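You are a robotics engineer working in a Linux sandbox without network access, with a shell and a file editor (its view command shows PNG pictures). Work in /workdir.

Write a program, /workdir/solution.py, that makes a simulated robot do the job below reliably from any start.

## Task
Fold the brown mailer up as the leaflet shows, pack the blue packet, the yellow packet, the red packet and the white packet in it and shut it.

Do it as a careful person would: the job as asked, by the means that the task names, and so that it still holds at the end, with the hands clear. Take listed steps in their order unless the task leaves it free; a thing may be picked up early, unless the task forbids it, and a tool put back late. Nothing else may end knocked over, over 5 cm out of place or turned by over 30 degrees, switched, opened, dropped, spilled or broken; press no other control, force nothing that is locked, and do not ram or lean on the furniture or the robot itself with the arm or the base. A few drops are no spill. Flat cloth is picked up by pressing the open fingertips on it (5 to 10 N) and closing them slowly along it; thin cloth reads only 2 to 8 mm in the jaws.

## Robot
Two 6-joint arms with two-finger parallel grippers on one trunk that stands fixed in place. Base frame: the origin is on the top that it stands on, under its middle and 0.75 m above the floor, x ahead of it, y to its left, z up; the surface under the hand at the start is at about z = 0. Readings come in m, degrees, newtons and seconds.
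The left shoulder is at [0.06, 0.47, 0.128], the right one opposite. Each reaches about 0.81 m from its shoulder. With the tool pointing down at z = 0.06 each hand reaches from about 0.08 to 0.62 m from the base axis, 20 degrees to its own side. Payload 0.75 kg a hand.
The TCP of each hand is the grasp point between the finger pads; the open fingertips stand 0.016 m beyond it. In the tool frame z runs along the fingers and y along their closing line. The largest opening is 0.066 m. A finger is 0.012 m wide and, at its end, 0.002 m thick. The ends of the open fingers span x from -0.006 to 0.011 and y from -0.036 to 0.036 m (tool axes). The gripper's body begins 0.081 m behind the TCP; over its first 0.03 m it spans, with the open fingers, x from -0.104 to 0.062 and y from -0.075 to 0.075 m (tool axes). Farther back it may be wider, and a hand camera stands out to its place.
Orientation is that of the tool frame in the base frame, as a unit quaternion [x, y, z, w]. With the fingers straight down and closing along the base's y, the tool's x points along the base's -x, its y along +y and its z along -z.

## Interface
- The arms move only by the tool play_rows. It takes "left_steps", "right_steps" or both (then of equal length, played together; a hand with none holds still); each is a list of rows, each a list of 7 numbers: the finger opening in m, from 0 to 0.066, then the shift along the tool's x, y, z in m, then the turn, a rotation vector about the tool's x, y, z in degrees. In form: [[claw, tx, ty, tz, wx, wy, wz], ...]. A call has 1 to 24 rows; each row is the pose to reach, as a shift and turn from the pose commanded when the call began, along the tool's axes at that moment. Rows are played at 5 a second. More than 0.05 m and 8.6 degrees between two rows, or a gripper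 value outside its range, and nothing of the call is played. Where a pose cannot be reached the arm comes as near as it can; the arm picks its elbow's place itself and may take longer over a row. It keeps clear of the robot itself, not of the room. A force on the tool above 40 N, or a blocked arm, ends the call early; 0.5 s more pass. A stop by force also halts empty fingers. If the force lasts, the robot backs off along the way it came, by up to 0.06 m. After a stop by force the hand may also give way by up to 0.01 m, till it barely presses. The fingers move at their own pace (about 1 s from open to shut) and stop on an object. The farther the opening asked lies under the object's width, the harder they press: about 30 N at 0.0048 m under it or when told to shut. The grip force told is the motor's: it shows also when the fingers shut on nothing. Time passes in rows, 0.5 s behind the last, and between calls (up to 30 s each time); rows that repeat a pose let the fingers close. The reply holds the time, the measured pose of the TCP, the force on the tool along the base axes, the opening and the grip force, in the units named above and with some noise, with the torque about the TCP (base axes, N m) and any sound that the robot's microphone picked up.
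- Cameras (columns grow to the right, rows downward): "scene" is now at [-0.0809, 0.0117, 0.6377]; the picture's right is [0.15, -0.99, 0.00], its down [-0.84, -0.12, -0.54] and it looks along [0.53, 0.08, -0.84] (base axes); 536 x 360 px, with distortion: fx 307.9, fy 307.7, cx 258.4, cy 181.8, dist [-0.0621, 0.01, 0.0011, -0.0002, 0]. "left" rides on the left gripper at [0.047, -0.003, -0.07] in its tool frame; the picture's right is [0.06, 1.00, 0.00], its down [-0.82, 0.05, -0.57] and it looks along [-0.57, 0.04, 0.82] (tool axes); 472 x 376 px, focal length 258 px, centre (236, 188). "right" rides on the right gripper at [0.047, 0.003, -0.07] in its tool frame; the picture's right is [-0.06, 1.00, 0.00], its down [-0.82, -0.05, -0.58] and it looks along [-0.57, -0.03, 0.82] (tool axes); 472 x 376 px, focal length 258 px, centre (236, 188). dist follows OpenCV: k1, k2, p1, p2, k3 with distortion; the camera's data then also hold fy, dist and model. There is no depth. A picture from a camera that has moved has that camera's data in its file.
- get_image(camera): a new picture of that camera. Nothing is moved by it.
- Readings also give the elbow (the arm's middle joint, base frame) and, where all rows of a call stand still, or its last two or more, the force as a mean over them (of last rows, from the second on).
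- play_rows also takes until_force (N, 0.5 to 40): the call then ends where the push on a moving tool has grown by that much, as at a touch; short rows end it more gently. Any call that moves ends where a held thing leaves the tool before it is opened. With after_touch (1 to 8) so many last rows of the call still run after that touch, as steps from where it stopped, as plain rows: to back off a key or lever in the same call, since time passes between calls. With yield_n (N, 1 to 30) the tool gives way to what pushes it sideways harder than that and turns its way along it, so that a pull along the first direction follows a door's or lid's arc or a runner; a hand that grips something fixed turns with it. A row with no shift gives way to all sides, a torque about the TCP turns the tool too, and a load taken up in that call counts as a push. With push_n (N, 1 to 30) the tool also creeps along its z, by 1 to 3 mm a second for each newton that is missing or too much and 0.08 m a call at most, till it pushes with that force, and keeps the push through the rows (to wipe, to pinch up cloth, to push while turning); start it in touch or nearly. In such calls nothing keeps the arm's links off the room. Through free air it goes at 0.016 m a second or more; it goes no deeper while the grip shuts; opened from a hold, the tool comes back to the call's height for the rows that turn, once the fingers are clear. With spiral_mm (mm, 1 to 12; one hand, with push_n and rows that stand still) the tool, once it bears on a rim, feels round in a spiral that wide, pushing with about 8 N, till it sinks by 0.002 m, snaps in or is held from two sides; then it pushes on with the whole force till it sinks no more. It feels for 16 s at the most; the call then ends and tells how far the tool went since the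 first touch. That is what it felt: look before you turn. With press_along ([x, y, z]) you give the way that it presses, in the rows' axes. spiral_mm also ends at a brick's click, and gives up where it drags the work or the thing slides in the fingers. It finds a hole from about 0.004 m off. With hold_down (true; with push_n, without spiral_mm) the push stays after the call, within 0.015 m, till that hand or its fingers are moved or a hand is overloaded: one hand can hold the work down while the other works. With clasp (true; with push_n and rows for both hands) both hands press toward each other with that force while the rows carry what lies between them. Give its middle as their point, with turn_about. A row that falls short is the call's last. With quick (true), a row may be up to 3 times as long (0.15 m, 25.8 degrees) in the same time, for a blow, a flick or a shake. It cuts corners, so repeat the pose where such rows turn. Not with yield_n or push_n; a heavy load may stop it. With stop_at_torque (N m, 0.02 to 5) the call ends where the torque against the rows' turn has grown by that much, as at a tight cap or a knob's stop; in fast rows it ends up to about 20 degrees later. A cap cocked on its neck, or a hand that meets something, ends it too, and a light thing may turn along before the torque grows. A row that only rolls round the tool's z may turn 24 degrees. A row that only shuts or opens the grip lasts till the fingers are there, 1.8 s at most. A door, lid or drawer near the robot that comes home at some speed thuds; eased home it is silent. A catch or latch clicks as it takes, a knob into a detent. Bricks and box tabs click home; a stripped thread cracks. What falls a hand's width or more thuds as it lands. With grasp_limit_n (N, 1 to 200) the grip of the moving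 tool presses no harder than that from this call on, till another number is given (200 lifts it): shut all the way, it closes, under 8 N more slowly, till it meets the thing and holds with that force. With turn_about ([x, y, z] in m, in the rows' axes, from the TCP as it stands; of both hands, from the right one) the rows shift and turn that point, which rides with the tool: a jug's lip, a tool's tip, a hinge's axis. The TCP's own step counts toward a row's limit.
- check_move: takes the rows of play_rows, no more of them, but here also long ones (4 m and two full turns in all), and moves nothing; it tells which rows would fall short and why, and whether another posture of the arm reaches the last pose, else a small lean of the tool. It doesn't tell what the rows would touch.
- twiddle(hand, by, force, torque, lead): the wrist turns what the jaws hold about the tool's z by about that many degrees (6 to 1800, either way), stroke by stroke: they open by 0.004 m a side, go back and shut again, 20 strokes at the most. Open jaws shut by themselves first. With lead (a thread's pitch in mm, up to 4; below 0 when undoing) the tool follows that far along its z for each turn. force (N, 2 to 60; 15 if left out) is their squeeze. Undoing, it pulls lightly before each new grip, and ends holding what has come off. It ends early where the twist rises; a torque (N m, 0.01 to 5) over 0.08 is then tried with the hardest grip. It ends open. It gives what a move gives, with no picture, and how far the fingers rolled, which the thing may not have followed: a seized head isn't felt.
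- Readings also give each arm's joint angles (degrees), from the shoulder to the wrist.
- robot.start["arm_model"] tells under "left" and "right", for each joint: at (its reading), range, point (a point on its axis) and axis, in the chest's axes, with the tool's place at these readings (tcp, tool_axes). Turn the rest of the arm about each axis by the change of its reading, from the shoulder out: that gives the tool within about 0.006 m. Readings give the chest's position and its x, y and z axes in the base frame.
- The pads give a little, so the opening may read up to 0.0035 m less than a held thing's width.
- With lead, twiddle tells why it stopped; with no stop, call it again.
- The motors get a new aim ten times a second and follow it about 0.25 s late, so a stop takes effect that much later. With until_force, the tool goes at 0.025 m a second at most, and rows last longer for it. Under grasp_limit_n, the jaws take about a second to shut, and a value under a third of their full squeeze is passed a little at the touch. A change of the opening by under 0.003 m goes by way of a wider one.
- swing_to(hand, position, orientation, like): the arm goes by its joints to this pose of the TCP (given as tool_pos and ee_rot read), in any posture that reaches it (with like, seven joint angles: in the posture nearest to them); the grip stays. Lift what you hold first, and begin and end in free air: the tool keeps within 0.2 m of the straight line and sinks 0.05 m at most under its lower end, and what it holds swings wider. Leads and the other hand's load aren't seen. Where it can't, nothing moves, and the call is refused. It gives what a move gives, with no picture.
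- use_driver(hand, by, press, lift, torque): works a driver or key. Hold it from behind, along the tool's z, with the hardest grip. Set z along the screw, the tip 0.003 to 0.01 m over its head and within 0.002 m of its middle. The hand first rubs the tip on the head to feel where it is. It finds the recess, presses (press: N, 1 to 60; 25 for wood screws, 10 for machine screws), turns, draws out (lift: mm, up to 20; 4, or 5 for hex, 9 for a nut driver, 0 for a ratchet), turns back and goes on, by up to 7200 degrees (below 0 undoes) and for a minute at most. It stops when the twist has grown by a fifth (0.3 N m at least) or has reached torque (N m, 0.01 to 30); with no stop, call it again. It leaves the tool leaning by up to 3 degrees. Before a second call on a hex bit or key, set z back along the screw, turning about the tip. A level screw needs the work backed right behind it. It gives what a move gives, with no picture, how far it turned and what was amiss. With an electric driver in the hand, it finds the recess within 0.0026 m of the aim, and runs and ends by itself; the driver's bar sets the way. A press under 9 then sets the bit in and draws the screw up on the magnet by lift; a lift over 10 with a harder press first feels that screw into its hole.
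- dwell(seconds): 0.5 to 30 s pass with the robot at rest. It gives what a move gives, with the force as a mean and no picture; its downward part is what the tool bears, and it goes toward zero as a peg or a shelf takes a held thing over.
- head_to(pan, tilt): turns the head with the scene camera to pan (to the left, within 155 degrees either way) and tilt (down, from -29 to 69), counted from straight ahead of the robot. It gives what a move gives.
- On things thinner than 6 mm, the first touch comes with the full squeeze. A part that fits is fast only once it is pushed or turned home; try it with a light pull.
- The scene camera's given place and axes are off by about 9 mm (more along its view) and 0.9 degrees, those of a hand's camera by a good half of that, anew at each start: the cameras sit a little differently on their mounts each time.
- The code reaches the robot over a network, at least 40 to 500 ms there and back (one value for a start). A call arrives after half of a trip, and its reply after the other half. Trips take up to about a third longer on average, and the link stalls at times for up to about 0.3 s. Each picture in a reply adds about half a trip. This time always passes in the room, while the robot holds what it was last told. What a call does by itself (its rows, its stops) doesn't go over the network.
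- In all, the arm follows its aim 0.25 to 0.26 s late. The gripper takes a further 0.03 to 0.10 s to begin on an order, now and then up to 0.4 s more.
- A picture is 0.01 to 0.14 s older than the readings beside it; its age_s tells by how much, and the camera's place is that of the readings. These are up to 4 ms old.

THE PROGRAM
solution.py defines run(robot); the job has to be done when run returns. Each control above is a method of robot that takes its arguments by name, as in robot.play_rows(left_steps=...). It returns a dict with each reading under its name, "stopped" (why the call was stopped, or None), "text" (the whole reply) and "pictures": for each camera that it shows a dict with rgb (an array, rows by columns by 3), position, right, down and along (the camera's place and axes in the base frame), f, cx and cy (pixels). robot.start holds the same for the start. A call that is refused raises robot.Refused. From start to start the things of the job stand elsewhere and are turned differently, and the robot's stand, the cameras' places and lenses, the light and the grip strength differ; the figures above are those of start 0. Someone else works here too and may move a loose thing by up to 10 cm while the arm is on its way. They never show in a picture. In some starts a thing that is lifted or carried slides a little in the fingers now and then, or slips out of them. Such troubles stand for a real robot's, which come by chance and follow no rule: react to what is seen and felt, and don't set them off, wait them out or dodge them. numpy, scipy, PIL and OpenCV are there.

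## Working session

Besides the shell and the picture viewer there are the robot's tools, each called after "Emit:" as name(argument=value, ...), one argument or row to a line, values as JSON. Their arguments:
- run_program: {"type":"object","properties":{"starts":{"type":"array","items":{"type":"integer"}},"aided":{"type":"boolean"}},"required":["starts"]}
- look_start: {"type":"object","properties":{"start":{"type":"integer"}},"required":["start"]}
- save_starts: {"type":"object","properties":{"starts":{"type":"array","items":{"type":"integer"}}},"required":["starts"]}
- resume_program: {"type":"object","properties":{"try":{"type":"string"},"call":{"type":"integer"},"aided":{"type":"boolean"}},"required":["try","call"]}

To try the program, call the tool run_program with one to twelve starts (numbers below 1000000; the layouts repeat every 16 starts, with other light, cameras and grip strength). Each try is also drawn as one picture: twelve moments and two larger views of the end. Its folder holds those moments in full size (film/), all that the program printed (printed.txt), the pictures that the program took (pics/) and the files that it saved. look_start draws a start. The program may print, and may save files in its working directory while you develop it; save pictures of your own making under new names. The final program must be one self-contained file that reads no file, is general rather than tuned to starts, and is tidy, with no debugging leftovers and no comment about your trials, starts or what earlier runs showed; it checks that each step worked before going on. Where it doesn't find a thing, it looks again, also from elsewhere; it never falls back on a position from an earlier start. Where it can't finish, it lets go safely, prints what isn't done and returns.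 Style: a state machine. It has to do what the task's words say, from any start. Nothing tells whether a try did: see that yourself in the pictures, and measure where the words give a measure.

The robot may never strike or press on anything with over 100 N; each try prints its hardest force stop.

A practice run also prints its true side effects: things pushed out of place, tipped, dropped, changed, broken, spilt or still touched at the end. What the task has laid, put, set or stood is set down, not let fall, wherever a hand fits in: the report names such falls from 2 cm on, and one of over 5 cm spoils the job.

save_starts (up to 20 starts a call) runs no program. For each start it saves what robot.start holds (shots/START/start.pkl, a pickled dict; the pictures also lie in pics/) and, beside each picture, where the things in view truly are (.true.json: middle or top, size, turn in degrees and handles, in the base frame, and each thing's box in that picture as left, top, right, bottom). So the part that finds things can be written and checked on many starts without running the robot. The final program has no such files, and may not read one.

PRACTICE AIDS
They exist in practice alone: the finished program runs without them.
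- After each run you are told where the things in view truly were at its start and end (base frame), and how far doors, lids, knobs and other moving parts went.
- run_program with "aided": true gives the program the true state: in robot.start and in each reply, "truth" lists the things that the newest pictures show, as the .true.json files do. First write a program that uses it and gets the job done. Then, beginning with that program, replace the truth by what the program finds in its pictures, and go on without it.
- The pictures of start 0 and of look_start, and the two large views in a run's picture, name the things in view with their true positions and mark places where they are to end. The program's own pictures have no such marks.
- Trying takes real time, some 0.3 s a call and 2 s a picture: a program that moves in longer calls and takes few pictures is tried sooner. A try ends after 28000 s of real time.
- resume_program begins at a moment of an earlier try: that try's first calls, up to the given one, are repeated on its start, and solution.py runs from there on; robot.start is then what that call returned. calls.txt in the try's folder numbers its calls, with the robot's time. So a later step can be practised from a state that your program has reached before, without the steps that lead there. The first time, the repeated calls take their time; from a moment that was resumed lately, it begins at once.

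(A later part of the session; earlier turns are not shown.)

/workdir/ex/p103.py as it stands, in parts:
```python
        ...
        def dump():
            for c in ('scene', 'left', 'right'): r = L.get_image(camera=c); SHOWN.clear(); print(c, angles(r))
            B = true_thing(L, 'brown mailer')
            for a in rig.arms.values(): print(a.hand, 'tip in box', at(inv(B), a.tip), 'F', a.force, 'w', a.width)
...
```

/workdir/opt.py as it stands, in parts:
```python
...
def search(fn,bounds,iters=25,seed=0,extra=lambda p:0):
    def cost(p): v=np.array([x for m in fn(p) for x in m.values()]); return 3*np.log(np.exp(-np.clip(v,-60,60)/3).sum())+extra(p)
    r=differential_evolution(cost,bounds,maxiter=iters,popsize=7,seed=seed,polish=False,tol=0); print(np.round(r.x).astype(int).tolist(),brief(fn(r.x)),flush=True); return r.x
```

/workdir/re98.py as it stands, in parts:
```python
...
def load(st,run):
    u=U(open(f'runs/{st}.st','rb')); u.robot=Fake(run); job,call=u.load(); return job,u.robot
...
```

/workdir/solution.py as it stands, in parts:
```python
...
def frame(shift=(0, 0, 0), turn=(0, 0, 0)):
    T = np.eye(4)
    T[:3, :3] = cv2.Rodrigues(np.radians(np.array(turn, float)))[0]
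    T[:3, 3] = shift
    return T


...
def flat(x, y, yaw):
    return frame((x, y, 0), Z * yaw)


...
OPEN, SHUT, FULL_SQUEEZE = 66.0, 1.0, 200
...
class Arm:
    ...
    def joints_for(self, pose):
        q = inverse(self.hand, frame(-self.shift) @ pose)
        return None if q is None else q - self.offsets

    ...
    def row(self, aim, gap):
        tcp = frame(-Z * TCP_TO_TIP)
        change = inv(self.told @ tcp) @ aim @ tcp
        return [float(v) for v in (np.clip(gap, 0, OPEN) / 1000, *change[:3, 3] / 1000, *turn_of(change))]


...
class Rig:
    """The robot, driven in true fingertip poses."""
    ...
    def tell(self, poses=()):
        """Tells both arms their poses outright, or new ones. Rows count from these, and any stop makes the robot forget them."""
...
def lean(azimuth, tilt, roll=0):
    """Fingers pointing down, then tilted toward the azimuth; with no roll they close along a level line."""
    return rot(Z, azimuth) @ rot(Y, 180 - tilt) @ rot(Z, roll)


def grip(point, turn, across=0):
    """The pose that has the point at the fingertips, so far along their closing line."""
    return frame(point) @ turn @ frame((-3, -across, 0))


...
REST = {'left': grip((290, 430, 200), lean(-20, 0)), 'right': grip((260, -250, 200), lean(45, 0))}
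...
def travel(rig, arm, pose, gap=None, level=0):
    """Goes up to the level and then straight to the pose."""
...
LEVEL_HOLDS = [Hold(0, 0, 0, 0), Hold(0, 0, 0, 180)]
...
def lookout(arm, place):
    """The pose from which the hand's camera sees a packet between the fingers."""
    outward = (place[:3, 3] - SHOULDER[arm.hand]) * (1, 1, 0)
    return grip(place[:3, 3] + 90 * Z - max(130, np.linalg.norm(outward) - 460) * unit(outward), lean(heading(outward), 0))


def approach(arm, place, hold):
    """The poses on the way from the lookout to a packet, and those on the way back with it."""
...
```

View /workdir/v/ends.png

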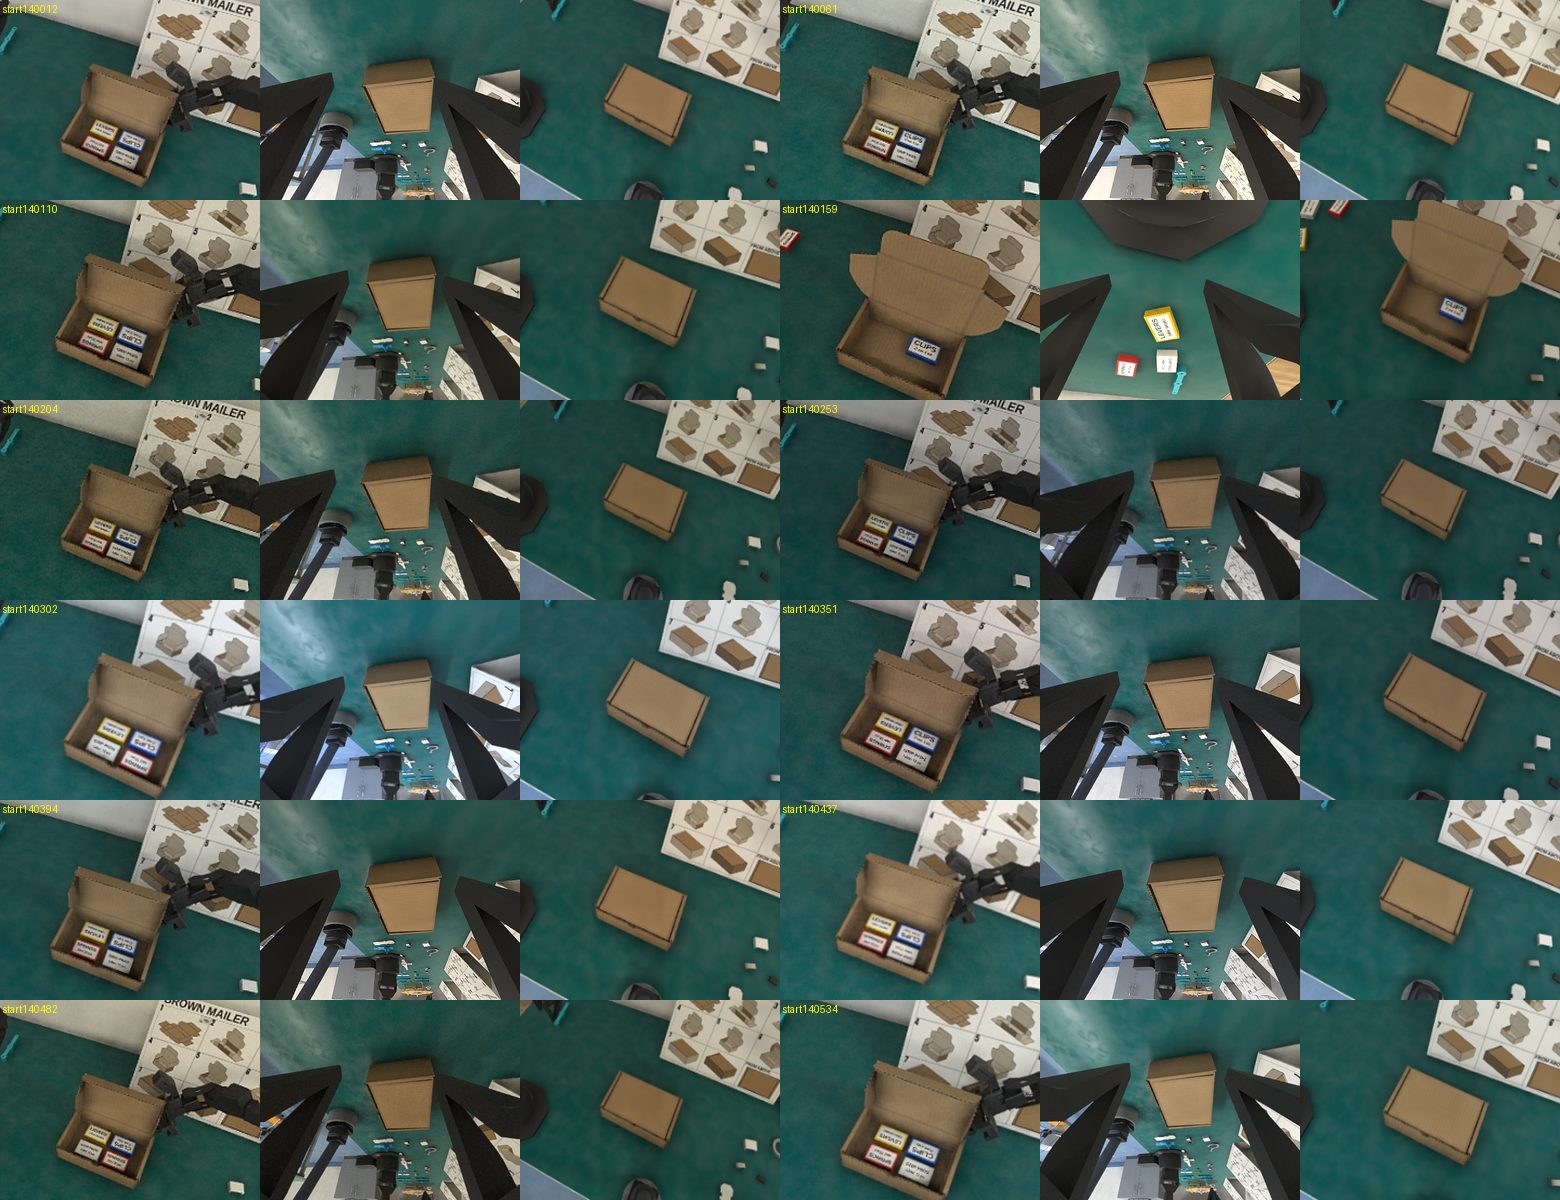

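```bash
cd /workdir && sed -n 40,340p src/a_arm.py
```

```text
def unit(v):
    return v / (np.linalg.norm(v, axis=-1, keepdims=True) + 1e-12)


def frame(shift=(0, 0, 0), turn=(0, 0, 0)):
    T = np.eye(4)
    T[:3, :3] = cv2.Rodrigues(np.radians(np.array(turn, float)))[0]
    T[:3, 3] = shift
    return T


def rot(axis, angle):
    return frame(turn=axis * angle)


def flat(x, y, yaw):
    return frame((x, y, 0), Z * yaw)


def inv(T):
    return np.linalg.inv(T)


def at(T, points):
    return np.asarray(points, float) @ T[:3, :3].T + T[:3, 3]


def turn_of(T):
    return Rotation.from_matrix(T[:3, :3]).as_rotvec(degrees=True)


def blend(A, B, t):
    T = A @ frame(turn=turn_of(inv(A) @ B) * t)
    T[:3, 3] = A[:3, 3] + (B[:3, 3] - A[:3, 3]) * t
    return T


# ---------------------------------------------------------------- arms

UPPER_ARM, FOREARM, WRIST_TO_TIP, TCP_TO_TIP, ELBOW_CRANK = 305.9, 300.0, 215.7, 16.0, 11.22
SHOULDER = {'left': np.array([60, 470, 128.]), 'right': np.array([60, -470, 128.])}
MIRROR = {'left': np.array([-1, 1, 1, -1, 1, -1]), 'right': np.ones(6)}
STIFFNESS = np.array([1150, 5000, 4500, 1300, 1800, 400.])  # N mm per degree
OPEN, SHUT, FULL_SQUEEZE = 66.0, 1.0, 200

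# A pose is that of the point midway between the fingertips; push is the force to exert there.
Step = namedtuple('Step', 'pose gap push', defaults=(None, (0, 0, 0)))


def links(hand, q):
    """Frames after each joint; the last one is that of the fingertips."""
    waist = frame(SHOULDER[hand], Z * q[0])
    upper = waist @ rot(Y, q[1] + ELBOW_CRANK)
    fore = upper @ frame(Z * UPPER_ARM, Y * (q[2] - ELBOW_CRANK - 90))
    roll = fore @ frame(X * FOREARM, X * q[3])
    pitch = roll @ rot(Y, q[4])
    return waist, upper, fore, roll, pitch, pitch @ frame(X * WRIST_TO_TIP, X * q[5]) @ rot(Y, 90)


def forward(hand, q):
    return links(hand, q)[-1]


def inverse(hand, T):
    """Joint angles for a pose, elbow up and wrist bent down; None beyond reach."""
    w = at(T, -Z * WRIST_TO_TIP) - SHOULDER[hand]
    a, b, d = UPPER_ARM, FOREARM, np.linalg.norm(w)
    if d > a + b - 0.5:
        return None
    slope = np.arctan2(np.hypot(w[0], w[1]), w[2]) - np.arccos((a * a + d * d - b * b) / (2 * a * d))
    shoulder = np.degrees(slope) - ELBOW_CRANK
    elbow = 180 + ELBOW_CRANK - np.degrees(np.arccos((a * a + b * b - d * d) / (2 * a * b)))
    W = (rot(Z, heading(w)) @ rot(Y, shoulder + elbow - 90)).T @ T @ rot(Y, -90)
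    wrist = np.arctan2(W[1, 0], -W[2, 0]), np.arccos(np.clip(W[0, 0], -1, 1)), np.arctan2(W[0, 1], W[0, 2])
    return np.array([heading(w), shoulder, elbow, *np.degrees(wrist)])


def joint_axes(hand, q):
    """Each joint's axis, and the fingertips' velocity per radian of it."""
    frames = links(hand, q)
    axes = np.array([F[:3, k] for F, k in zip(frames, (2, 1, 1, 0, 1, 2))])
    return axes, np.cross(axes, frames[-1][:3, 3] - [F[:3, 3] for F in frames])


def droop(hand, q, way):
    """How far each joint rests from its aim, by gravity and by friction against the way it moves."""
    axes, _ = joint_axes(hand, q)
    load = axes @ np.cross(axes[5], -Z)
    upper, fore = sin(q[1] + ELBOW_CRANK), cos(q[1] + q[2] - 90)
    rising = np.array([-.14, -.78 + .28 * upper + .87 * fore, -.49 + .58 * fore + .05 * load[2],
                       -.18 + .51 * load[3], -.23 + .17 * load[4], -.24])
    falling = np.array([.14, .27 + 1.45 * upper + .8 * fore + .29 * load[1], .03 + .98 * fore + .09 * load[2],
                        .18 + .51 * load[3], .23 + .17 * load[4], .24])
    return (rising + falling) / 2 + way * (rising - falling) / 2


def rows_between(A, B, stride, twist):
    change = inv(A) @ B
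    return int(max(np.linalg.norm(change[:3, 3]) / stride, np.linalg.norm(turn_of(change)) / twist)) + 1


class Trouble(Exception):
    """A step did not work out."""


class Arm:
    """One arm: its calibration, where it is, and the pose that the robot was last told."""

    def __init__(self, hand, reply):
        self.hand, self.squeeze = hand, FULL_SQUEEZE
        self.load = None  # while it holds a packet: where that lay, and the hold on it
        self.offsets, self.shift, self.mount_error = np.zeros(6), np.zeros(3), np.zeros(6)
        self.read(reply)
        self.gap = min(self.width + 0.1, OPEN)
        self.mount = inv(self.reported) @ camera_frame(reply['pictures'][hand])
        self.resync()

    def read(self, reply):
        h = self.hand
        self.reported = frame(1000 * np.array(reply[h + '_tool_pos']),
                              Rotation.from_quat(reply[h + '_ee_rot']).as_rotvec(degrees=True)) @ frame(Z * TCP_TO_TIP)
        self.q = np.delete(reply[h + '_joint angles'], 2) * MIRROR[h]
        rest = self.reported[:3, 3] - forward(h, self.q)[:3, 3]
        self.q += np.degrees(np.linalg.pinv(joint_axes(h, self.q)[1].T) @ rest)
        self.force = np.array(reply.get(h + '_mean force', reply[h + '_force']))
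        self.width = 1000 * reply[h + '_grip_width']

    def resync(self):
        self.told, self.way = self.reported, np.zeros(6)
        self.goal, self.goal_q, self.push = self.pose, self.q.copy(), np.zeros(3)

    def true_pose(self, q):
        return frame(self.shift) @ forward(self.hand, q + self.offsets)

    def joints_for(self, pose):
        q = inverse(self.hand, frame(-self.shift) @ pose)
        return None if q is None else q - self.offsets

    def reaches(self, pose):
        q = self.joints_for(pose)
        return q is not None and np.all(q > [-170, -100, 32, -170, 12, -168]) and np.all(q < [170, 67, 174, 170, 122, 168])

    @property
    def pose(self):
        return self.true_pose(self.q)

    @property
    def tip(self):
        return self.pose[:3, 3]

    @property
    def camera(self):
        return self.pose @ self.mount @ frame(self.mount_error[:3], self.mount_error[3:])

    def calibrate(self, values):
        self.offsets, self.shift, self.mount_error = values[:6], values[6:9], values[9:]
        self.goal = self.true_pose(self.goal_q)

    def way_to(self, pose):
        """Poses on a straight line to the given one, but round the arm's own foot, that turn the way the wrist can."""
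        q = self.joints_for(pose)
        if q is None:
            raise Trouble(f'the {self.hand} hand cannot reach {np.round(pose[:3, 3])}')
        leans, rolls = [], []
        for T, joints in ((self.goal, self.goal_q), (pose, q)):
            leans.append(unit(np.cross(T[:3, 2], Z)) * np.degrees(np.arccos(np.clip(-T[2, 2], -1, 1))))
            rough = joints[0] - joints[3] - joints[5]
            rolls.append(rough + wrap(heading(-(frame(turn=-leans[-1]) @ T)[:3, 0]) - rough))
        points, leans, rolls = (np.linspace(*ends, 5) for ends in ((self.goal[:3, 3], pose[:3, 3]), leans, rolls))
        outward = (points - SHOULDER[self.hand]) * (1, 1, 0)
        radii = np.linalg.norm(outward, axis=1, keepdims=True)
        points += unit(outward) * np.maximum(min(*radii[0], *radii[-1], 200) - radii, 0)
        return [frame(point, tilt) @ lean(roll, 0) for point, tilt, roll in zip(points, leans, rolls)][1:]

    def subdivide(self, steps, stride, twist):
        """The path through the steps, cut into rows."""
        rows, last = [], Step(self.goal, self.gap, self.push)
        for step in steps:
            step = step if isinstance(step, Step) else Step(step)
            pace = OPEN if step.pose is None or np.array_equal(step.pose, last.pose) else 14
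            step = Step(last.pose if step.pose is None else step.pose,
                        last.gap if step.gap is None else step.gap, np.array(step.push, float))
            n = max(rows_between(last.pose, step.pose, stride, twist),
                    abs(step.gap - last.gap) / pace, np.linalg.norm(step.push - last.push) / 8)
            for t in np.linspace(0, 1, int(np.ceil(n)) + 1)[1:]:
                rows.append(Step(blend(last.pose, step.pose, t), last.gap + (step.gap - last.gap) * t,
                                 last.push + (step.push - last.push) * t))
            last = step
        return rows

    def aim(self, step):
        """The pose to tell the robot so that the fingertips truly get to the step."""
        q = self.joints_for(step.pose)
        if q is None:
            raise Trouble(f'the {self.hand} hand cannot reach {np.round(step.pose[:3, 3])}')
        self.way = np.clip(self.way + (q - self.goal_q) / 0.1, -1, 1)
        self.goal, self.gap, self.push, self.goal_q = *step, q
        strain = joint_axes(self.hand, q)[1] @ step.push / STIFFNESS
        return forward(self.hand, q - droop(self.hand, q, self.way) + strain)

    def row(self, aim, gap):
        tcp = frame(-Z * TCP_TO_TIP)
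        change = inv(self.told @ tcp) @ aim @ tcp
        return [float(v) for v in (np.clip(gap, 0, OPEN) / 1000, *change[:3, 3] / 1000, *turn_of(change))]


def camera_frame(picture):
    T = frame(1000 * np.array(picture['position']))
    T[:3, :3] = Rotation.from_matrix(np.column_stack([picture[k] for k in ('right', 'down', 'along')])).as_matrix()
    return T


class Rig:
    """The robot, driven in true fingertip poses."""

    def __init__(self, robot):
        self.robot = robot
        self.left, self.right = (Arm(h, robot.start) for h in HANDS)
        self.arms = {'left': self.left, 'right': self.right}
        self.head_error = np.zeros(6)
        self.gains = dict.fromkeys(('scene', *HANDS), np.ones(3))
        self.heard = ''

    def take(self, reply):
        for arm in self.arms.values():
            arm.read(reply)
        self.heard += reply['text']

    def swing(self, arm):
        """Goes by the joints to the pose that the arm was told. Returns why it was stopped, if it was."""
        reply = self.robot.swing_to(hand=arm.hand, position=(at(arm.told, -Z * TCP_TO_TIP) / 1000).tolist(),
                                    orientation=Rotation.from_matrix(arm.told[:3, :3]).as_quat().tolist(),
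                                    like=np.insert(arm.goal_q * MIRROR[arm.hand], 2, 0).tolist())
        self.take(reply)
        return reply['stopped']

    def tell(self, poses=()):
        """Tells both arms their poses outright, or new ones. Rows count from these, and any stop makes the robot forget them."""
        for arm, pose in dict(poses).items():
            arm.told = arm.aim(Step(pose, arm.gap, np.zeros(3)))
        for _ in range(5):
            trouble = self.swing(self.left) or self.swing(self.right)
            if not trouble:
                return
            if 'left the tool' not in trouble:
                break
        for arm in self.arms.values():
            arm.resync()
        raise Trouble(trouble)

    def move(self, arm, *steps, **options):
        return self.play({arm: steps}, **options)

    def play(self, paths, speed=130, twist=6.0, carrying=False, squeeze=FULL_SQUEEZE):
        """Moves the arms along their paths together."""
        options = {'grasp_limit_n': squeeze} if any(arm.squeeze != squeeze for arm in paths) else {}
        steps = [arm.subdivide(path, speed / 5, twist) for arm, path in paths.items()]
        rows, last = [], [arm.told for arm in paths]
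        for k in range(max(map(len, steps))):
            now = [path[min(k, len(path) - 1)] for path in steps]
            aims = [arm.aim(step) for arm, step in zip(paths, now)]
            parts = max(rows_between(a, b, 46, 8.4) for a, b in zip(last, aims))
            rows += [[(blend(a, b, (i + 1) / parts), step.gap) for a, b, step in zip(last, aims, now)] for i in range(parts)]
            last = aims
        while rows:
            call = dict(zip(paths, zip(*rows[:24])))
            reply = self.robot.play_rows(**{arm.hand + '_steps': [arm.row(*r) for r in call[arm]] for arm in paths}, **options)
            self.take(reply)
            for arm in paths:
                arm.squeeze = squeeze
            trouble = reply['stopped'] or 'out of reach' in reply['text'] and 'a pose was out of reach'
            slip = re.search(r'row (\d+).*left the tool', trouble or '')
            if trouble and (carrying or not slip):
                for arm in paths:
                    arm.resync()
                self.tell({arm: arm.pose for arm in paths})
                raise Trouble(trouble)
            done = min(int(slip[1]) if slip else 24, len(rows))
            for arm, (aim, _) in zip(paths, rows[done - 1]):
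                arm.told = aim
            if slip:
                self.tell()
            rows = rows[done:]

    def look(self, camera):
        picture = self.robot.get_image(camera=camera)['pictures'][camera]
        picture = dict(picture, name=camera, gain=self.gains[camera])
        if camera == 'scene':
            return View(picture, camera_frame(picture) @ frame(self.head_error[:3], self.head_error[3:]))
        arm = self.arms[camera]
        return View(picture, arm.camera, arm)


def lean(azimuth, tilt, roll=0):
    """Fingers pointing down, then tilted toward the azimuth; with no roll they close along a level line."""
    return rot(Z, azimuth) @ rot(Y, 180 - tilt) @ rot(Z, roll)


def grip(point, turn, across=0):
    """The pose that has the point at the fingertips, so far along their closing line."""
    return frame(point) @ turn @ frame((-3, -across, 0))
```

```bash
cd /workdir && cat mk.sh; cat src/y_dev.py; ls runs/116_start140159 runs/116_start140159/pics | tail -n 50 | tr '\n' ' '; cat src/bd_table.py | sed -n 1,118p
```

```text
#!/bin/bash
export LC_ALL=C
# mk.sh "python lines" : solution.py = sources + dev logger + settings (RESUME='run/state'; UNTIL='state'; TRIES=n; def main(job))
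cat src/[a-y]*.py > solution.py; echo "$1" >> solution.py; python3 -m py_compile solution.py


import pickle, sys, os, traceback
np.set_printoptions(suppress=True, precision=1, linewidth=200)
class Logged:
    def __init__(s, robot):
        s._r = robot; s.start = s.last = robot.start; s.Refused = robot.Refused; s.log = [('start', {}, robot.start)]; s.said = s.extra = 0
        s.queue = []
    def __getattr__(s, n):
        def f(**kw):
            r = s.replayed(n) if s.queue else getattr(s._r, n)(**kw); s.log.append((n, kw, r)); s.last = r
            if r.get('stopped'): print('STOP', len(s.log) - 1, r['stopped'])
            for w in ('out of reach', 'click', 'thud'):
                if w in r['text'] and n != 'check_move' and s.said < 8: s.said += w == 'out of reach'; print('TEXT', len(s.log) - 1, [l[:200] for l in r['text'].split('\n') if w in l])
            return r
        return f
    def replayed(s, n): m, kw, r = s.queue.pop(0); assert m == n, (m, n); s.queue or (print('LIVE'), s._r.get_image(camera='scene')); return r
    def save(s): pickle.dump(s.log, open('log.pkl', 'wb'))
SHOWN = {}
TRUE = {}
def true_angles(r):
    o = {}; T = r.get('truth', []); M = [t for t in T if t['name'] == 'brown mailer']
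    for t in T:
        if M and t['name'].endswith(' ear'):
            ax = np.array(t['axis']); end = 1 if 'back' in t['name'] else -1; ax *= -end * (1 if 'right' in t['name'] else -1)
            o['bw' if end > 0 else 'fw'] = round(heading((end * ax @ rot(Z, M[0]['yaw'])[:3, 1], ax[2])))
    for t in T:
        if 'now' in t and 'mailer' in t['name']: o[''.join(w[0] for w in t['name'].split()[2:])] = t['now']
    return o
def angles(r):
    o = ['M%d,%d,%d/%d/%d' % (*[round(1000 * c) for c in t['centre']], t['yaw'], t['tilt']) for t in r.get('truth', []) if t['name'] == 'brown mailer']
    if o == SHOWN.get('M'): o = []
    elif o: SHOWN['M'] = list(o)
    for k, v in sorted(true_angles(r).items()):
        if abs(v - SHOWN.get(k, 0)) > 0.9: SHOWN[k] = v; o.append('%s=%.0f' % (k, v))
    return ' '.join(o)
def show(rig, tag, *arms):
    print(len(rig.robot.log) - 1, tag, *['%s e%.0f,%.0f,%.0f F%.0f,%.0f,%.0f w%.1f' % (a.hand[0], *a.tip - a.goal[:3, 3], *a.force, a.width) for a in arms], angles(rig.robot.last))
import inspect, time
STATES = 'find_things spread_blank clear_work_area raise_back_wall raise_front_wall fold_ears roll_right_wall roll_left_wall pack fold_left_wing fold_tuck_flap fold_right_wing shut_lid'.split()
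class Halt(Exception): pass
def short(n): return {'front': 'fw', 'back': 'bw', 'lid': 'l', 'flap': 'tf'}[n] if isinstance(n, str) else ' rl'[n[1]] + {'front ear': 'fe', 'back ear': 'be', 'outer': 'ow', 'top': 'wt', 'inner': 'iw', 'wing': 'lw'}[n[0]]
def xyz(T): return np.r_[T[:2, 3], heading(T[:3, 0])]
def true_thing(robot, name):
    for n, kw, r in robot.log[::-1]:
        for t in r.get('truth', []):
            if t['name'] == name: return flat(1000 * t['centre'][0], 1000 * t['centre'][1], t['yaw'])
class P(pickle.Pickler):
    def persistent_id(s, o): return 'r' if isinstance(o, Logged) else o.__name__ if isinstance(o, type) and globals().get(o.__name__) is o and o.__name__ not in ('Counter',) else None
class U(pickle.Unpickler):
    def persistent_load(s, i): return s.robot if i == 'r' else globals()[i]
def instrument(L, until):
    play, look = Rig.play, Mailer.look
    def play2(rig, paths, *a, **k):
        try: play(rig, paths, *a, **k)
        finally:
            f = sys._getframe(1); names = []
            while f and len(names) < 4: names.append(f.f_code.co_name); f = f.f_back
            names = [n for n in names if n != 'move']; show(rig, ' .' + '<'.join(names[:2] if names[0] in ('travel', 'withdraw', '__init__', 'carry', 'hover') else names[:1]), *paths)
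    def look2(m, *a, **k):
        try: return look(m, *a, **k)
        finally:
            T, A = true_thing(L, "brown mailer"), {k: v for n, kw, r in L.log for k, v in true_angles(r).items()}
            print(len(L.log) - 1, 'LOOK', sys._getframe(1).f_code.co_name, 'q%d' % getattr(m, 'quality', 0), '%d,%d,%d' % tuple(xyz(m.box)), '' if T is None else 'err %.1f,%.1f,%.1f' % tuple(wrap(xyz(m.box) - xyz(T))),
                  *['%s=%.0f' % (short(n), v) + ('(%.0f)' % A[short(n)] if short(n) in A else '') for n, v in m.angles.items() if (abs(v - A.get(short(n), v)) > (2 if n in ('back', 'lid') else 7) if A else abs(v) > 5 and n not in m.fixed)])
    insp = Mailer.inspect
    def insp2(m, view, expected):
        insp(m, view, expected); A = {k: v for n, kw, r in L.log for k, v in true_angles(r).items()}
        print(len(L.log) - 1, 'INSPECT', *['%s=%.0f(%.0f)' % (short(n), m.angles[n], A.get(short(n), -1)) for n in expected])
    lid = Mailer.inspect_lid
    def lid2(m, view): lid(m, view); print(len(L.log) - 1, 'INSPECT lid', m.angles['lid'])
    Mailer.inspect_lid = lid2
    fw = Mailer.front_wall
    def fw2(m): a = fw(m); print(len(L.log) - 1, 'FRONT', a); return a
    Mailer.front_wall = fw2
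    Rig.play, Mailer.look, Mailer.inspect = play2, look2, insp2
    for name in STATES:
        def wrapped(job, name=name, f=getattr(Job, name), count=Counter()):
            call = len(L.log) - 1 + L.extra; count[name] += 1; tag = name + (str(count[name]) if count[name] > 1 else '')
            P(open(tag + '.st', 'wb')).dump((job, call)); SHOWN.clear(); print(len(L.log) - 1, 'STATE', tag, 'call', call, angles(L.last))
            if name == until: raise Halt
            return f(job)
        wrapped.__name__ = name; setattr(Job, name, wrapped)
def run(robot):
    L = Logged(robot); sys.stdout = open('out.txt', 'w', buffering=1); instrument(L, UNTIL)
    try:
        if RESUME:
            u = U(open('/workdir/runs/' + RESUME + '.st', 'rb')); u.robot = L; job, call = u.load()
            old = pickle.load(open('/workdir/runs/' + RESUME.split('/')[0] + '/log.pkl', 'rb')); L.log = old[:call + 1]; L.last = L.log[-1][2]; L.queue = old[call + 1:UPTO + 1]
            if not hasattr(job.rig, 'gains'): job.packed = {}; job.rig.gains = {(v.arm.hand if v.arm else 'scene'): CARD_COLOUR / np.median(sample(v.picture['rgb'], m.pixels - 6 * m.normals), 0) for v, _, m in job.survey.sightings}
            job.find_things = getattr(job, RESUME.split('/')[1].rstrip('0123456789'))
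        else: job = Job(L)
        main(job) if 'main' in globals() else job.run()
    except Halt: pass
    except Exception as e: print('EXC', repr(e), [(f.name, f.lineno) for f in traceback.extract_tb(e.__traceback__)][1:])
    finally:
        SHOWN.clear(); B = true_thing(L, 'brown mailer')
        print('END', angles(L.last), *['%s %d,%d,%d' % (c[0], *xyz(inv(B) @ true_thing(L, c + ' packet'))) for c in COLOURS if B is not None and true_thing(L, c + ' packet') is not None]); L.save()
Arm.squeeze = 200
RESUME = UNTIL = None; UPTO = 0


# ---------------------------------------------------------------- the table

COLOURS = ('blue', 'yellow', 'red', 'white')
PACKET, LABEL = np.array([65, 42, 16.]), np.array([59, 36, 16.])
CELL = 3.0
GROUND = np.stack(np.meshgrid(np.arange(-30, 720, CELL), np.arange(-390, 720, CELL), [0.], indexing='ij'), -1)[:, :, 0]


def plan_of(view, image, height=0):
    """The image as it would look from straight above if all in it lay at that height."""
    points = GROUND + Z * height
    ahead = unit(points - view.camera[:3, 3]) @ view.camera[:3, 2] > 0.6
    return sample(image, view.project(points)) * ahead


def cell_of(point):
    return tuple(np.clip(np.int32(np.round((point[:2] - GROUND[0, 0, :2]) / CELL)), 0, np.array(GROUND.shape[:2]) - 1))


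def rectangle(size):
    return np.array([(1, -1, 2), (1, 1, 2), (-1, 1, 2), (-1, -1, 2), (1, -1, 2)]) * size / 2


def grown(mask, distance):
    return cv2.distanceTransform(np.uint8(~mask), cv2.DIST_L2, 5) * CELL <= distance


def bare_mat(view):
    """Where nothing lies on the mat, not even a thing of its own hue."""
    green = cv2.GaussianBlur(view.rgb[..., 1], (0, 0), 0.7)
    usual = cv2.GaussianBlur(green * view.mat, (0, 0), 20) / (cv2.GaussianBlur(view.mat, (0, 0), 20) + 1e-6)
    return plan_of(view, view.mat * (green < 1.35 * usual)) > 0.6


def packet_colour(view, place):
    """The colour of the rim and the sides, judged against the white of the label."""
    def colours(*sizes):
        return sample(view.rgb, view.project(at(place, np.vstack([along_edges(rectangle(size), 2)[0] for size in sizes])))) + 8

    r, g, b = (colours(PACKET - (2, 2, 0), PACKET - (0, 0, 7)) / np.percentile(colours(LABEL - (14, 14, 0)), 75, axis=0)).T
    tints = {'blue': b - np.maximum(r, g), 'red': r - 1.2 * g, 'yellow': g - np.abs(r - g) - 1.1 * b}
    strengths = {'white': 0.05, **{colour: np.percentile(tint, 75) for colour, tint in tints.items()}}
    return max(strengths, key=strengths.get)


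def fit_packet(view, place, colour, shade=0):
    """Fits the edges of the label, or of all of the white packet. Returns the place and how well it fits, up to 1."""
    points, tangents = along_edges(rectangle(PACKET if colour == 'white' else LABEL), 3, 4)
    outward = np.cross(tangents, Z)
    if colour == 'white':
        points[np.sum((at(inv(place), view.camera[:3, 3]) - points) * outward, 1) > 0, 2] = shade
    light = np.log(cv2.morphologyEx(cv2.GaussianBlur(view.rgb.min(2), (0, 0), 0.6), cv2.MORPH_CLOSE, np.ones((3, 3))) + 30)
    scale = view.picture['f'] / np.linalg.norm(view.camera[:3, 3] - place[:3, 3])
    for reach in np.array([8, 4, 3]) * scale + 1:
        pixels, normals = view.normals(at(place, points), tangents @ place[:3, :3].T, outward @ place[:3, :3].T)
        n = normals[:, None]
        line = pixels[:, None] + np.linspace(-reach, reach, 41)[:, None] * n
        drop = sample(light, line - max(scale, .7) * n) - sample(light, line + max(scale, .7) * n)
        found = drop.max(1) > 0.13
        if found.mean() < 0.5:
            return place, 0
        match = Match(points[found], line[np.arange(len(line)), drop.argmax(1)][found], normals[found])
        fit = least_squares(lambda a: np.r_[misfit(view, match, inv(place @ flat(*a[:3])) @ view.camera) + a[3],
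                                            a / (30, 30, 30, 2)], np.zeros(4), loss='cauchy', f_scale=reach / 4)
        place = place @ flat(*fit.x[:3])
    oversize = max(abs(fit.x[3] - 0.5) - 0.6 - scale, 0) / scale
    return place, np.sum(np.abs(fit.fun[:-4]) < 1.2 * scale + .3) / len(points) - oversize / 5


def find_packets(view, guesses=(), shade=0):
    """The places of the packets in view, by colour. Guesses are further places to try; their sides are dark up to shade."""
    rgb = cv2.GaussianBlur(view.rgb, (0, 0), 0.7)
    white = np.float32((rgb.min(2) > 75) & (rgb.min(2) > 0.66 * rgb.max(2)))
    plan = cv2.morphologyEx(plan_of(view, white, PACKET[2]), cv2.MORPH_CLOSE, np.ones((5, 5)))
    around, yaws, scores = GROUND[:41, :41] - GROUND[20, 20], np.arange(0, 180, 10), []
    for yaw in yaws:
        beyond = (np.abs(at(rot(Z, -yaw), around)) - LABEL / 2)[..., :2].max(2)
        label, ring = beyond < -1, (beyond > 4) & (beyond < 16)
        scores.append(cv2.filter2D(plan, -1, np.float32(label / label.sum() - ring / ring.sum())))
    scores, candidates, found = np.array(scores), list(guesses), []
    while scores.max() > 0.4 and len(candidates) < 18:
        k, i, j = np.unravel_index(scores.argmax(), scores.shape)
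        candidates.append(flat(*GROUND[i, j, :2], yaws[k]))
        scores[:, np.linalg.norm(GROUND - GROUND[i, j], axis=2) < 38] = 0
    for place in candidates:
        colour = packet_colour(view, fit_packet(view, place, None)[0])
        starts = (0, 0, 0), (0, 0, -20), (0, 0, 20), (0, 0, 90), (-11, 0, 0), (11, 0, 0), (0, -9, 0), (0, 9, 0)
        place, share = max((fit_packet(view, place @ flat(*start), colour, shade) for start in starts), key=lambda fit: fit[1])
        found.append((share, colour, place))
    return {colour: place for share, colour, place in sorted(found, key=lambda entry: entry[0])
            if share > (0.77 if colour == 'white' else 0.7)}


LEAFLET = np.array([420, 193, 265.])


class Room:
    """What the hands must keep off: the wall behind the table, the leaflet's stand and the robot's own pole."""

    def __init__(self, view):
        mat = plan_of(view, view.mat)
        self.wall = np.percentile(np.max(GROUND[..., 0] * (mat > .5), 0), 85) + 8
        tone = cv2.GaussianBlur(np.where(view.mat, -1, view.pale), (0, 0), 1.5)
        points, tangents = along_edges(np.array([(-.5, -.25, .5), (-.5, -.5, 0), (.2, -.5, 0)]) * LEAFLET, 12)
        outward = np.cross(tangents, unit(np.array([0, -LEAFLET[2], LEAFLET[1] / 2])))
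        spots, best = np.array(list(itertools.product(range(400, 650, 5), range(-250, 100, 5), [0])))[:, None], -np.inf
        for yaw in range(-110, -69, 2):
            within, without = (sample(tone, view.project(at(rot(Z, yaw), points + band * outward) + spots)) for band in (-7, 7))
            scores = np.minimum(within, -without).mean(1)
            if scores.max() > best:
                best, self.leaflet = scores.max(), frame(spots[scores.argmax(), 0], Z * yaw)

    def clearance(self, points):
        u, v, z = np.abs(at(inv(self.leaflet), points)).T
        leaflet = np.maximum(u - LEAFLET[0] / 2, v - LEAFLET[1] / 2 * (1 - z / LEAFLET[2]))
        return min(leaflet.min(), self.wall - points[:, 0].max(), np.hypot(*points[:, :2].T).min() - 42)
```

```bash
cd /workdir && export LC_ALL=C && cat src/[a-x]*.py > solution.py && cat >> solution.py <<'E'

def run(robot):
    import pickle
    np.set_printoptions(suppress=True, precision=0)
    rig = Rig(robot); arm = rig.left
    rig.tell({a: REST[h] for h, a in rig.arms.items()})
    place = flat(282, 514, 30); hold = LEVEL_HOLDS[0]
    travel(rig, arm, lookout(arm, place), OPEN, 90)
    wi, wo = approach(arm, place, hold)
    def chk(poses):
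        r = robot.check_move(left_steps=[arm.row(p, OPEN) for p in poses]); return r
    r = chk([*wi, *wo]); print(r['text'][:1500]); print(r.keys())
    for p in [*wi, *wo]: print(p[:3,3], arm.joints_for(p))
    out = []
    for z in (6, 44, 60, 90):
        for yaw, tilt in ((0, 0), (20, 0), (45, 0), (90, 0), (0, 14), (0, -14), (0, 41)):
            poses = [grip((60 + r, 470, z), lean(yaw, tilt)) for r in range(320, 80, -10)]
            t = chk(poses)['text']; out.append((z, yaw, tilt, poses, t))
    pickle.dump(out, open('chk.pkl', 'wb'))
E
python3 -m py_compile solution.py
```

```text
(no output)
```

Emit:
run_program(
  starts=[140159],
  aided=true,
)

```text
start 140159: the program ran to its end; ended at 7 s after 32 calls; force stops 0; side effects: none; picture: runs/117_start140159/film.png
truly, at the start (base frame, m): brown mailer middle [0.113, 0.271, 0.002], turned -114.0 degrees; blue packet middle [0.507, 0.444, 0.008], turned 68.0 degrees; brown mailer inside top [0.117, 0.269, 0.003], turned -114.0 degrees; yellow packet middle [0.285, -0.062, 0.008], turned 77.0 degrees; red packet middle [0.463, 0.311, 0.008], turned 150.0 degrees; white packet middle [0.357, 0.074, 0.011], turned -104.0 degrees; leaflet middle [0.494, -0.51, 0.133], turned -90.0 degrees; large grey hook middle [0.301, -0.326, 0.005], turned -10.0 degrees; white hanger frame middle [0.157, -0.51, 0.01], turned -90.0 degrees; white neck cover middle [0.275, -0.21, 0.007], turned -78.0 degrees; brown mailer left back ear middle [0.257, 0.354, 0.002], turned to 0.0 degrees (shut 90.0, open 0.0); brown mailer left lid wing middle [0.342, 0.3, 0.002], turned to 0.0 degrees (shut 90.0, open 0.0); black grip pad middle [0.195, -0.255, 0.004], turned -105.0 degrees; brown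 mailer left inner wall middle [0.2, 0.462, 0.002], turned to 0.0 degrees (shut 90.0, open 0.0); brown mailer left wall top middle [0.186, 0.43, 0.002], turned to 0.0 degrees (shut 90.0, open 0.0); brown mailer left outer wall middle [0.171, 0.399, 0.002], turned to 0.0 degrees (shut 90.0, open 0.0)
truly, at the end (base frame, m): brown mailer middle [0.113, 0.271, 0.002], turned -114.0 degrees; blue packet middle [0.507, 0.444, 0.008], turned 68.0 degrees; brown mailer inside top [0.117, 0.269, 0.003], turned -114.0 degrees; yellow packet middle [0.285, -0.062, 0.008], turned 77.0 degrees; red packet middle [0.463, 0.311, 0.008], turned 150.0 degrees; white packet middle [0.357, 0.074, 0.011], turned -104.0 degrees; brown mailer left inner wall middle [0.2, 0.462, 0.002], turned to 0.0 degrees (shut 90.0, open 0.0); brown mailer left wall top middle [0.186, 0.43, 0.002], turned to 0.0 degrees (shut 90.0, open 0.0); brown mailer left outer wall middle [0.171, 0.399, 0.002], turned to 0.0 degrees (shut 90.0, open 0.0); brown mailer left back ear middle [0.257, 0.354, 0.002], turned to 0.0 degrees (shut 90.0, open 0.0); white neck cover middle [0.275, -0.21, 0.007], turned -78.0 degrees; wide steel spring middle [0.2, -0.185, 0.01], turned -70.0 degrees; black grip pad middle [0.195, -0.255, 0.004], turned -105.0 degrees; large grey hook middle [0.301, -0.326, 0.005], turned -10.0 degrees; brown mailer front wall middle [0.024, 0.311, 0.002], turned to 0.0 degrees (shut 90.0, open 0.0); blue hanger jaw middle [0.074, -0.243, 0.012], turned -96.0 degrees
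truly, parts that move: brown mailer left back ear turns from 90 (shut) to 0 (open) degrees: 0 at the start, 0 to 0 on the way, 0 at the end; brown mailer left lid wing turns from 90 (shut) to 0 (open) degrees: 0 at the start, 0 to 0 on the way, 0 at the end; brown mailer left inner wall turns from 90 (shut) to 0 (open) degrees: 0 at the start, 0 to 0 on the way, 0 at the end; brown mailer left wall top turns from 90 (shut) to 0 (open) degrees: 0 at the start, 0 to 0 on the way, 0 at the end; brown mailer left outer wall turns from 90 (shut) to 0 (open) degrees: 0 at the start, 0 to 0 on the way, 0 at the end; brown mailer back wall turns from 90 (shut) to 0 (open) degrees: -0 at the start, -0 to -0 on the way, -0 at the end; brown mailer front wall turns from 90 (shut) to 0 (open) degrees: 0 at the start, 0 to 0 on the way, 0 at the end
left hand would fall short: row 1, 2, 3, 4, 5, 6, 7 (row 1: the arm would meet the robot's body; short by 0.057 m and 18.0 degrees; no clear posture reaches the last pose from here)
dict_keys(['stopped', 'text', 'left hand would fall short', 'truth', 'pictures'])
[210. 501.  60.] [ 12. -33. 150.   0.  63. -18.]
[285. 516.  51.] [ 11. -15. 139.   0.  56. -19.]
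[285. 516.   6.] [ 11.  -8. 143.   0.  45. -19.]
[285. 516.  44.] [ 11. -14. 140.   0.  55. -19.]
[210. 501.  44.] [ 12. -31. 152.   0.  59. -18.]
[184. 495.  44.] [ 11. -38. 156.   0.  62.  -9.]
[157. 489.  44.] [ 11. -46. 160.  -0.  67.   0.]
```

```bash
cd /workdir && cp solution_115.py solution.py && python3 - <<'E'
import pickle,glob,re
o=pickle.load(open(glob.glob('runs/117*/chk.pkl')[0],'rb'))
print(o[0][4][:900])
for z,yaw,tilt,poses,t in o:
    m=re.findall(r'[Rr]ows? (\d+)',t)
    print(z,yaw,tilt,[330-10*int(k) for k in m][:2])
E
```

```text
left hand would fall short: row 1, 2, 3, 4, 5, 6, 7, 8, 9, 10, 11, 12, 13, 14, 15, 16, 17, 18, 19, 20, 21, 22, 23, 24 (row 1: the arm would meet the robot's body; short by 0.236 m and 11.0 degrees; no clear posture reaches the last pose from here)
6 0 0 [320, 320]
6 20 0 [320, 320]
6 45 0 [320, 320]
6 90 0 [320, 320]
6 0 14 [320, 320]
6 0 -14 [320, 320]
6 0 41 [320, 320]
44 0 0 [320, 320]
44 20 0 [320, 320]
44 45 0 [320, 320]
44 90 0 [320, 320]
44 0 14 [320, 320]
44 0 -14 [320, 320]
44 0 41 [320, 320]
60 0 0 [110, 110]
60 20 0 [320, 320]
60 45 0 [320, 320]
60 90 0 [320, 320]
60 0 14 [320, 320]
60 0 -14 [110, 110]
60 0 41 [320, 320]
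90 0 0 []
90 20 0 []
90 45 0 [90, 90]
90 90 0 [100, 100]
90 0 14 []
90 0 -14 []
90 0 41 [130, 130]
```

```bash
cd /workdir && export LC_ALL=C && cat src/[a-x]*.py > solution.py && cat >> solution.py <<'E'

def run(robot):
    rig = Rig(robot); arm = rig.left
    rig.tell({a: REST[h] for h, a in rig.arms.items()})
    travel(rig, arm, grip((380, 470, 100), lean(0, 0)), OPEN, 90)
    for az in (0, -40, 40):
      for z in (6, 44, 60, 90):
        o = []
        for yaw, tilt in ((0, 0), (45, 0), (90, 0), (-120, 0), (0, 14), (0, -28), (0, 41)):
            poses = [frame((60, 470, 0), Z * az) @ grip((r, 0, z), lean(yaw, tilt)) for r in range(320, 80, -10)]
            t = robot.check_move(left_steps=[arm.row(p, OPEN) for p in poses])['text']
            m = re.search(r'row (\d+)', t); o.append(330 - 10 * int(m[1]) if m else 0)
        print(az, z, o)
E
python3 -m py_compile solution.py
```

```text
(no output)
```

Emit:
run_program(
  starts=[140159],
  aided=true,
)

```text
start 140159: the program ran to its end; ended at 10 s after 87 calls; force stops 0; side effects: none; picture: runs/118_start140159/film.png
truly, at the start (base frame, m): brown mailer middle [0.113, 0.271, 0.002], turned -114.0 degrees; blue packet middle [0.507, 0.444, 0.008], turned 68.0 degrees; brown mailer inside top [0.117, 0.269, 0.003], turned -114.0 degrees; yellow packet middle [0.285, -0.062, 0.008], turned 77.0 degrees; red packet middle [0.463, 0.311, 0.008], turned 150.0 degrees; white packet middle [0.357, 0.074, 0.011], turned -104.0 degrees; leaflet middle [0.494, -0.51, 0.133], turned -90.0 degrees; large grey hook middle [0.301, -0.326, 0.005], turned -10.0 degrees; white hanger frame middle [0.157, -0.51, 0.01], turned -90.0 degrees; white neck cover middle [0.275, -0.21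, 0.007], turned -78.0 degrees; brown mailer left back ear middle [0.257, 0.354, 0.002], turned to 0.0 degrees (shut 90.0, open 0.0); brown mailer left lid wing middle [0.342, 0.3, 0.002], turned to 0.0 degrees (shut 90.0, open 0.0); black grip pad middle [0.195, -0.255, 0.004], turned -105.0 degrees; brown mailer left inner wall middle [0.2, 0.462, 0.002], turned to 0.0 degrees (shut 90.0, open 0.0); brown mailer left wall top middle [0.186, 0.43, 0.002], turned to 0.0 degrees (shut 90.0, open 0.0); brown mailer left outer wall middle [0.171, 0.399, 0.002], turned to 0.0 degrees (shut 90.0, open 0.0)
truly, at the end (base frame, m): brown mailer middle [0.113, 0.271, 0.002], turned -114.0 degrees; blue packet middle [0.507, 0.444, 0.008], turned 68.0 degrees; brown mailer inside top [0.117, 0.269, 0.003], turned -114.0 degrees; yellow packet middle [0.285, -0.062, 0.008], turned 77.0 degrees; red packet middle [0.463, 0.311, 0.008], turned 150.0 degrees; white packet middle [0.357, 0.074, 0.011], turned -104.0 degrees; teal dryer arm middle [0.475, 0.598, 0.008], turned -173.0 degrees; brown mailer left back ear middle [0.257, 0.354, 0.002], turned to 0.0 degrees (shut 90.0, open 0.0); white neck cover middle [0.275, -0.21, 0.007], turned -78.0 degrees; brown mailer left lid wing middle [0.342, 0.3, 0.002], turned to 0.0 degrees (shut 90.0, open 0.0); brown mailer left inner wall middle [0.2, 0.462, 0.002], turned to 0.0 degrees (shut 90.0, open 0.0); wide steel spring middle [0.2, -0.185, 0.01], turned -70.0 degrees; black grip pad middle [0.195, -0.255, 0.004], turned -105.0 degrees; large grey hook middle [0.301, -0.326, 0.005], turned -10.0 degrees; brown mailer left wall top middle [0.186, 0.43, 0.002], turned to 0.0 degrees (shut 90.0, open 0.0); brown mailer left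 outer wall middle [0.171, 0.399, 0.002], turned to 0.0 degrees (shut 90.0, open 0.0)
truly, parts that move: brown mailer left back ear turns from 90 (shut) to 0 (open) degrees: 0 at the start, 0 to 0 on the way, 0 at the end; brown mailer left lid wing turns from 90 (shut) to 0 (open) degrees: 0 at the start, 0 to 0 on the way, 0 at the end; brown mailer left inner wall turns from 90 (shut) to 0 (open) degrees: 0 at the start, 0 to 0 on the way, 0 at the end; brown mailer left wall top turns from 90 (shut) to 0 (open) degrees: 0 at the start, 0 to 0 on the way, 0 at the end; brown mailer left outer wall turns from 90 (shut) to 0 (open) degrees: 0 at the start, 0 to 0 on the way, 0 at the end; brown mailer back wall turns from 90 (shut) to 0 (open) degrees: -0 at the start, -0 to -0 on the way, -0 at the end
0 6 [130, 160, 160, 170, 180, 100, 210]
0 44 [120, 150, 160, 160, 130, 110, 210]
0 60 [110, 140, 150, 150, 120, 110, 170]
0 90 [0, 90, 100, 90, 0, 0, 130]
-40 6 [120, 170, 170, 180, 180, 100, 320]
-40 44 [110, 150, 160, 160, 130, 110, 220]
-40 60 [110, 150, 150, 150, 120, 110, 170]
-40 90 [0, 90, 100, 90, 0, 0, 130]
40 6 [130, 160, 170, 180, 190, 100, 320]
40 44 [120, 150, 160, 160, 130, 110, 220]
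40 60 [110, 140, 160, 150, 120, 110, 170]
40 90 [0, 100, 100, 100, 0, 100, 130]
```

```bash
cd /workdir && cp solution_115.py solution.py && cat strip.py; awk '$4=="swing_to"{printf "%s(%s) ",$1,$2}' runs/116_start140482/calls.txt; echo; ls runs/116_start140482/pics/*.png | sed 's/.*\///;s/.png//' | tr '\n' ' '
```

```text
import sys,glob
from PIL import Image,ImageDraw
r,a,b=sys.argv[1],int(sys.argv[2]),int(sys.argv[3])
fs=[f for f in sorted(glob.glob(f'runs/{r}/pics/*.png')) if a<=int(f.split('/')[-1][:3])<=b]
W,H=360,285; n=4
im=Image.new('RGB',(W*n,H*((len(fs)+n-1)//n)))
for i,f in enumerate(fs):
    p=Image.open(f)
    if 'scene' in f: p=p.crop((180,50,420,240))
    im.paste(p.resize((W,H),Image.LANCZOS),(W*(i%n),H*(i//n))); ImageDraw.Draw(im).text((W*(i%n)+3,H*(i//n)+3),f.split('/')[-1],fill='yellow')
im.save('v/strip.png')
1(1.1) 2(2.8) 182(335.3) 183(336.1) 191(351.3) 192(352.1) 206(383.8) 207(384.6) 215(399.7) 216(400.4) 230(432.1) 231(432.9) 239(447.9) 240(448.7) 254(479.6) 255(480.6) 263(496.4) 264(497.2) 
000_left 000_right 000_scene 004_scene 007_left 010_left 012_left 015_left 017_left 019_left 023_right 026_right 028_right 031_right 033_right 035_right 039_scene 041_scene 044_scene 046_scene 048_left 062_scene 064_scene 066_left 081_scene 083_scene 085_left 099_scene 101_scene 115_scene 118_scene 121_left 123_left 125_left 128_left 130_left 132_left 135_right 138_right 140_right 142_right 144_right 147_right 150_scene 152_scene 162_scene 192_scene 193_scene 197_scene 199_scene 218_scene 222_scene 224_scene 243_scene 247_scene 249_scene 268_scene 272_scene 274_scene 293_scene 297_scene 307_scene 314_scene 329_scene 330_scene 334_scene 336_scene 340_scene 348_scene 356_right 362_scene 369_scene 377_left 383_scene 387_scene 396_scene 403_scene 410_scene 417_scene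 418_scene 422_scene 440_scene 443_scene 445_scene 455_scene 459_scene 480_scene 481_scene 483_scene 486_left 501_scene 502_scene 504_scene 507_left 522_scene 523_scene 525_scene 528_left 542_scene 543_scene 545_scene 548_left 561_scene 562_scene 563_scene 566_scene 577_scene 578_scene 581_scene 593_scene 602_scene 605_scene 616_scene 617_scene 621_scene 639_left 
```

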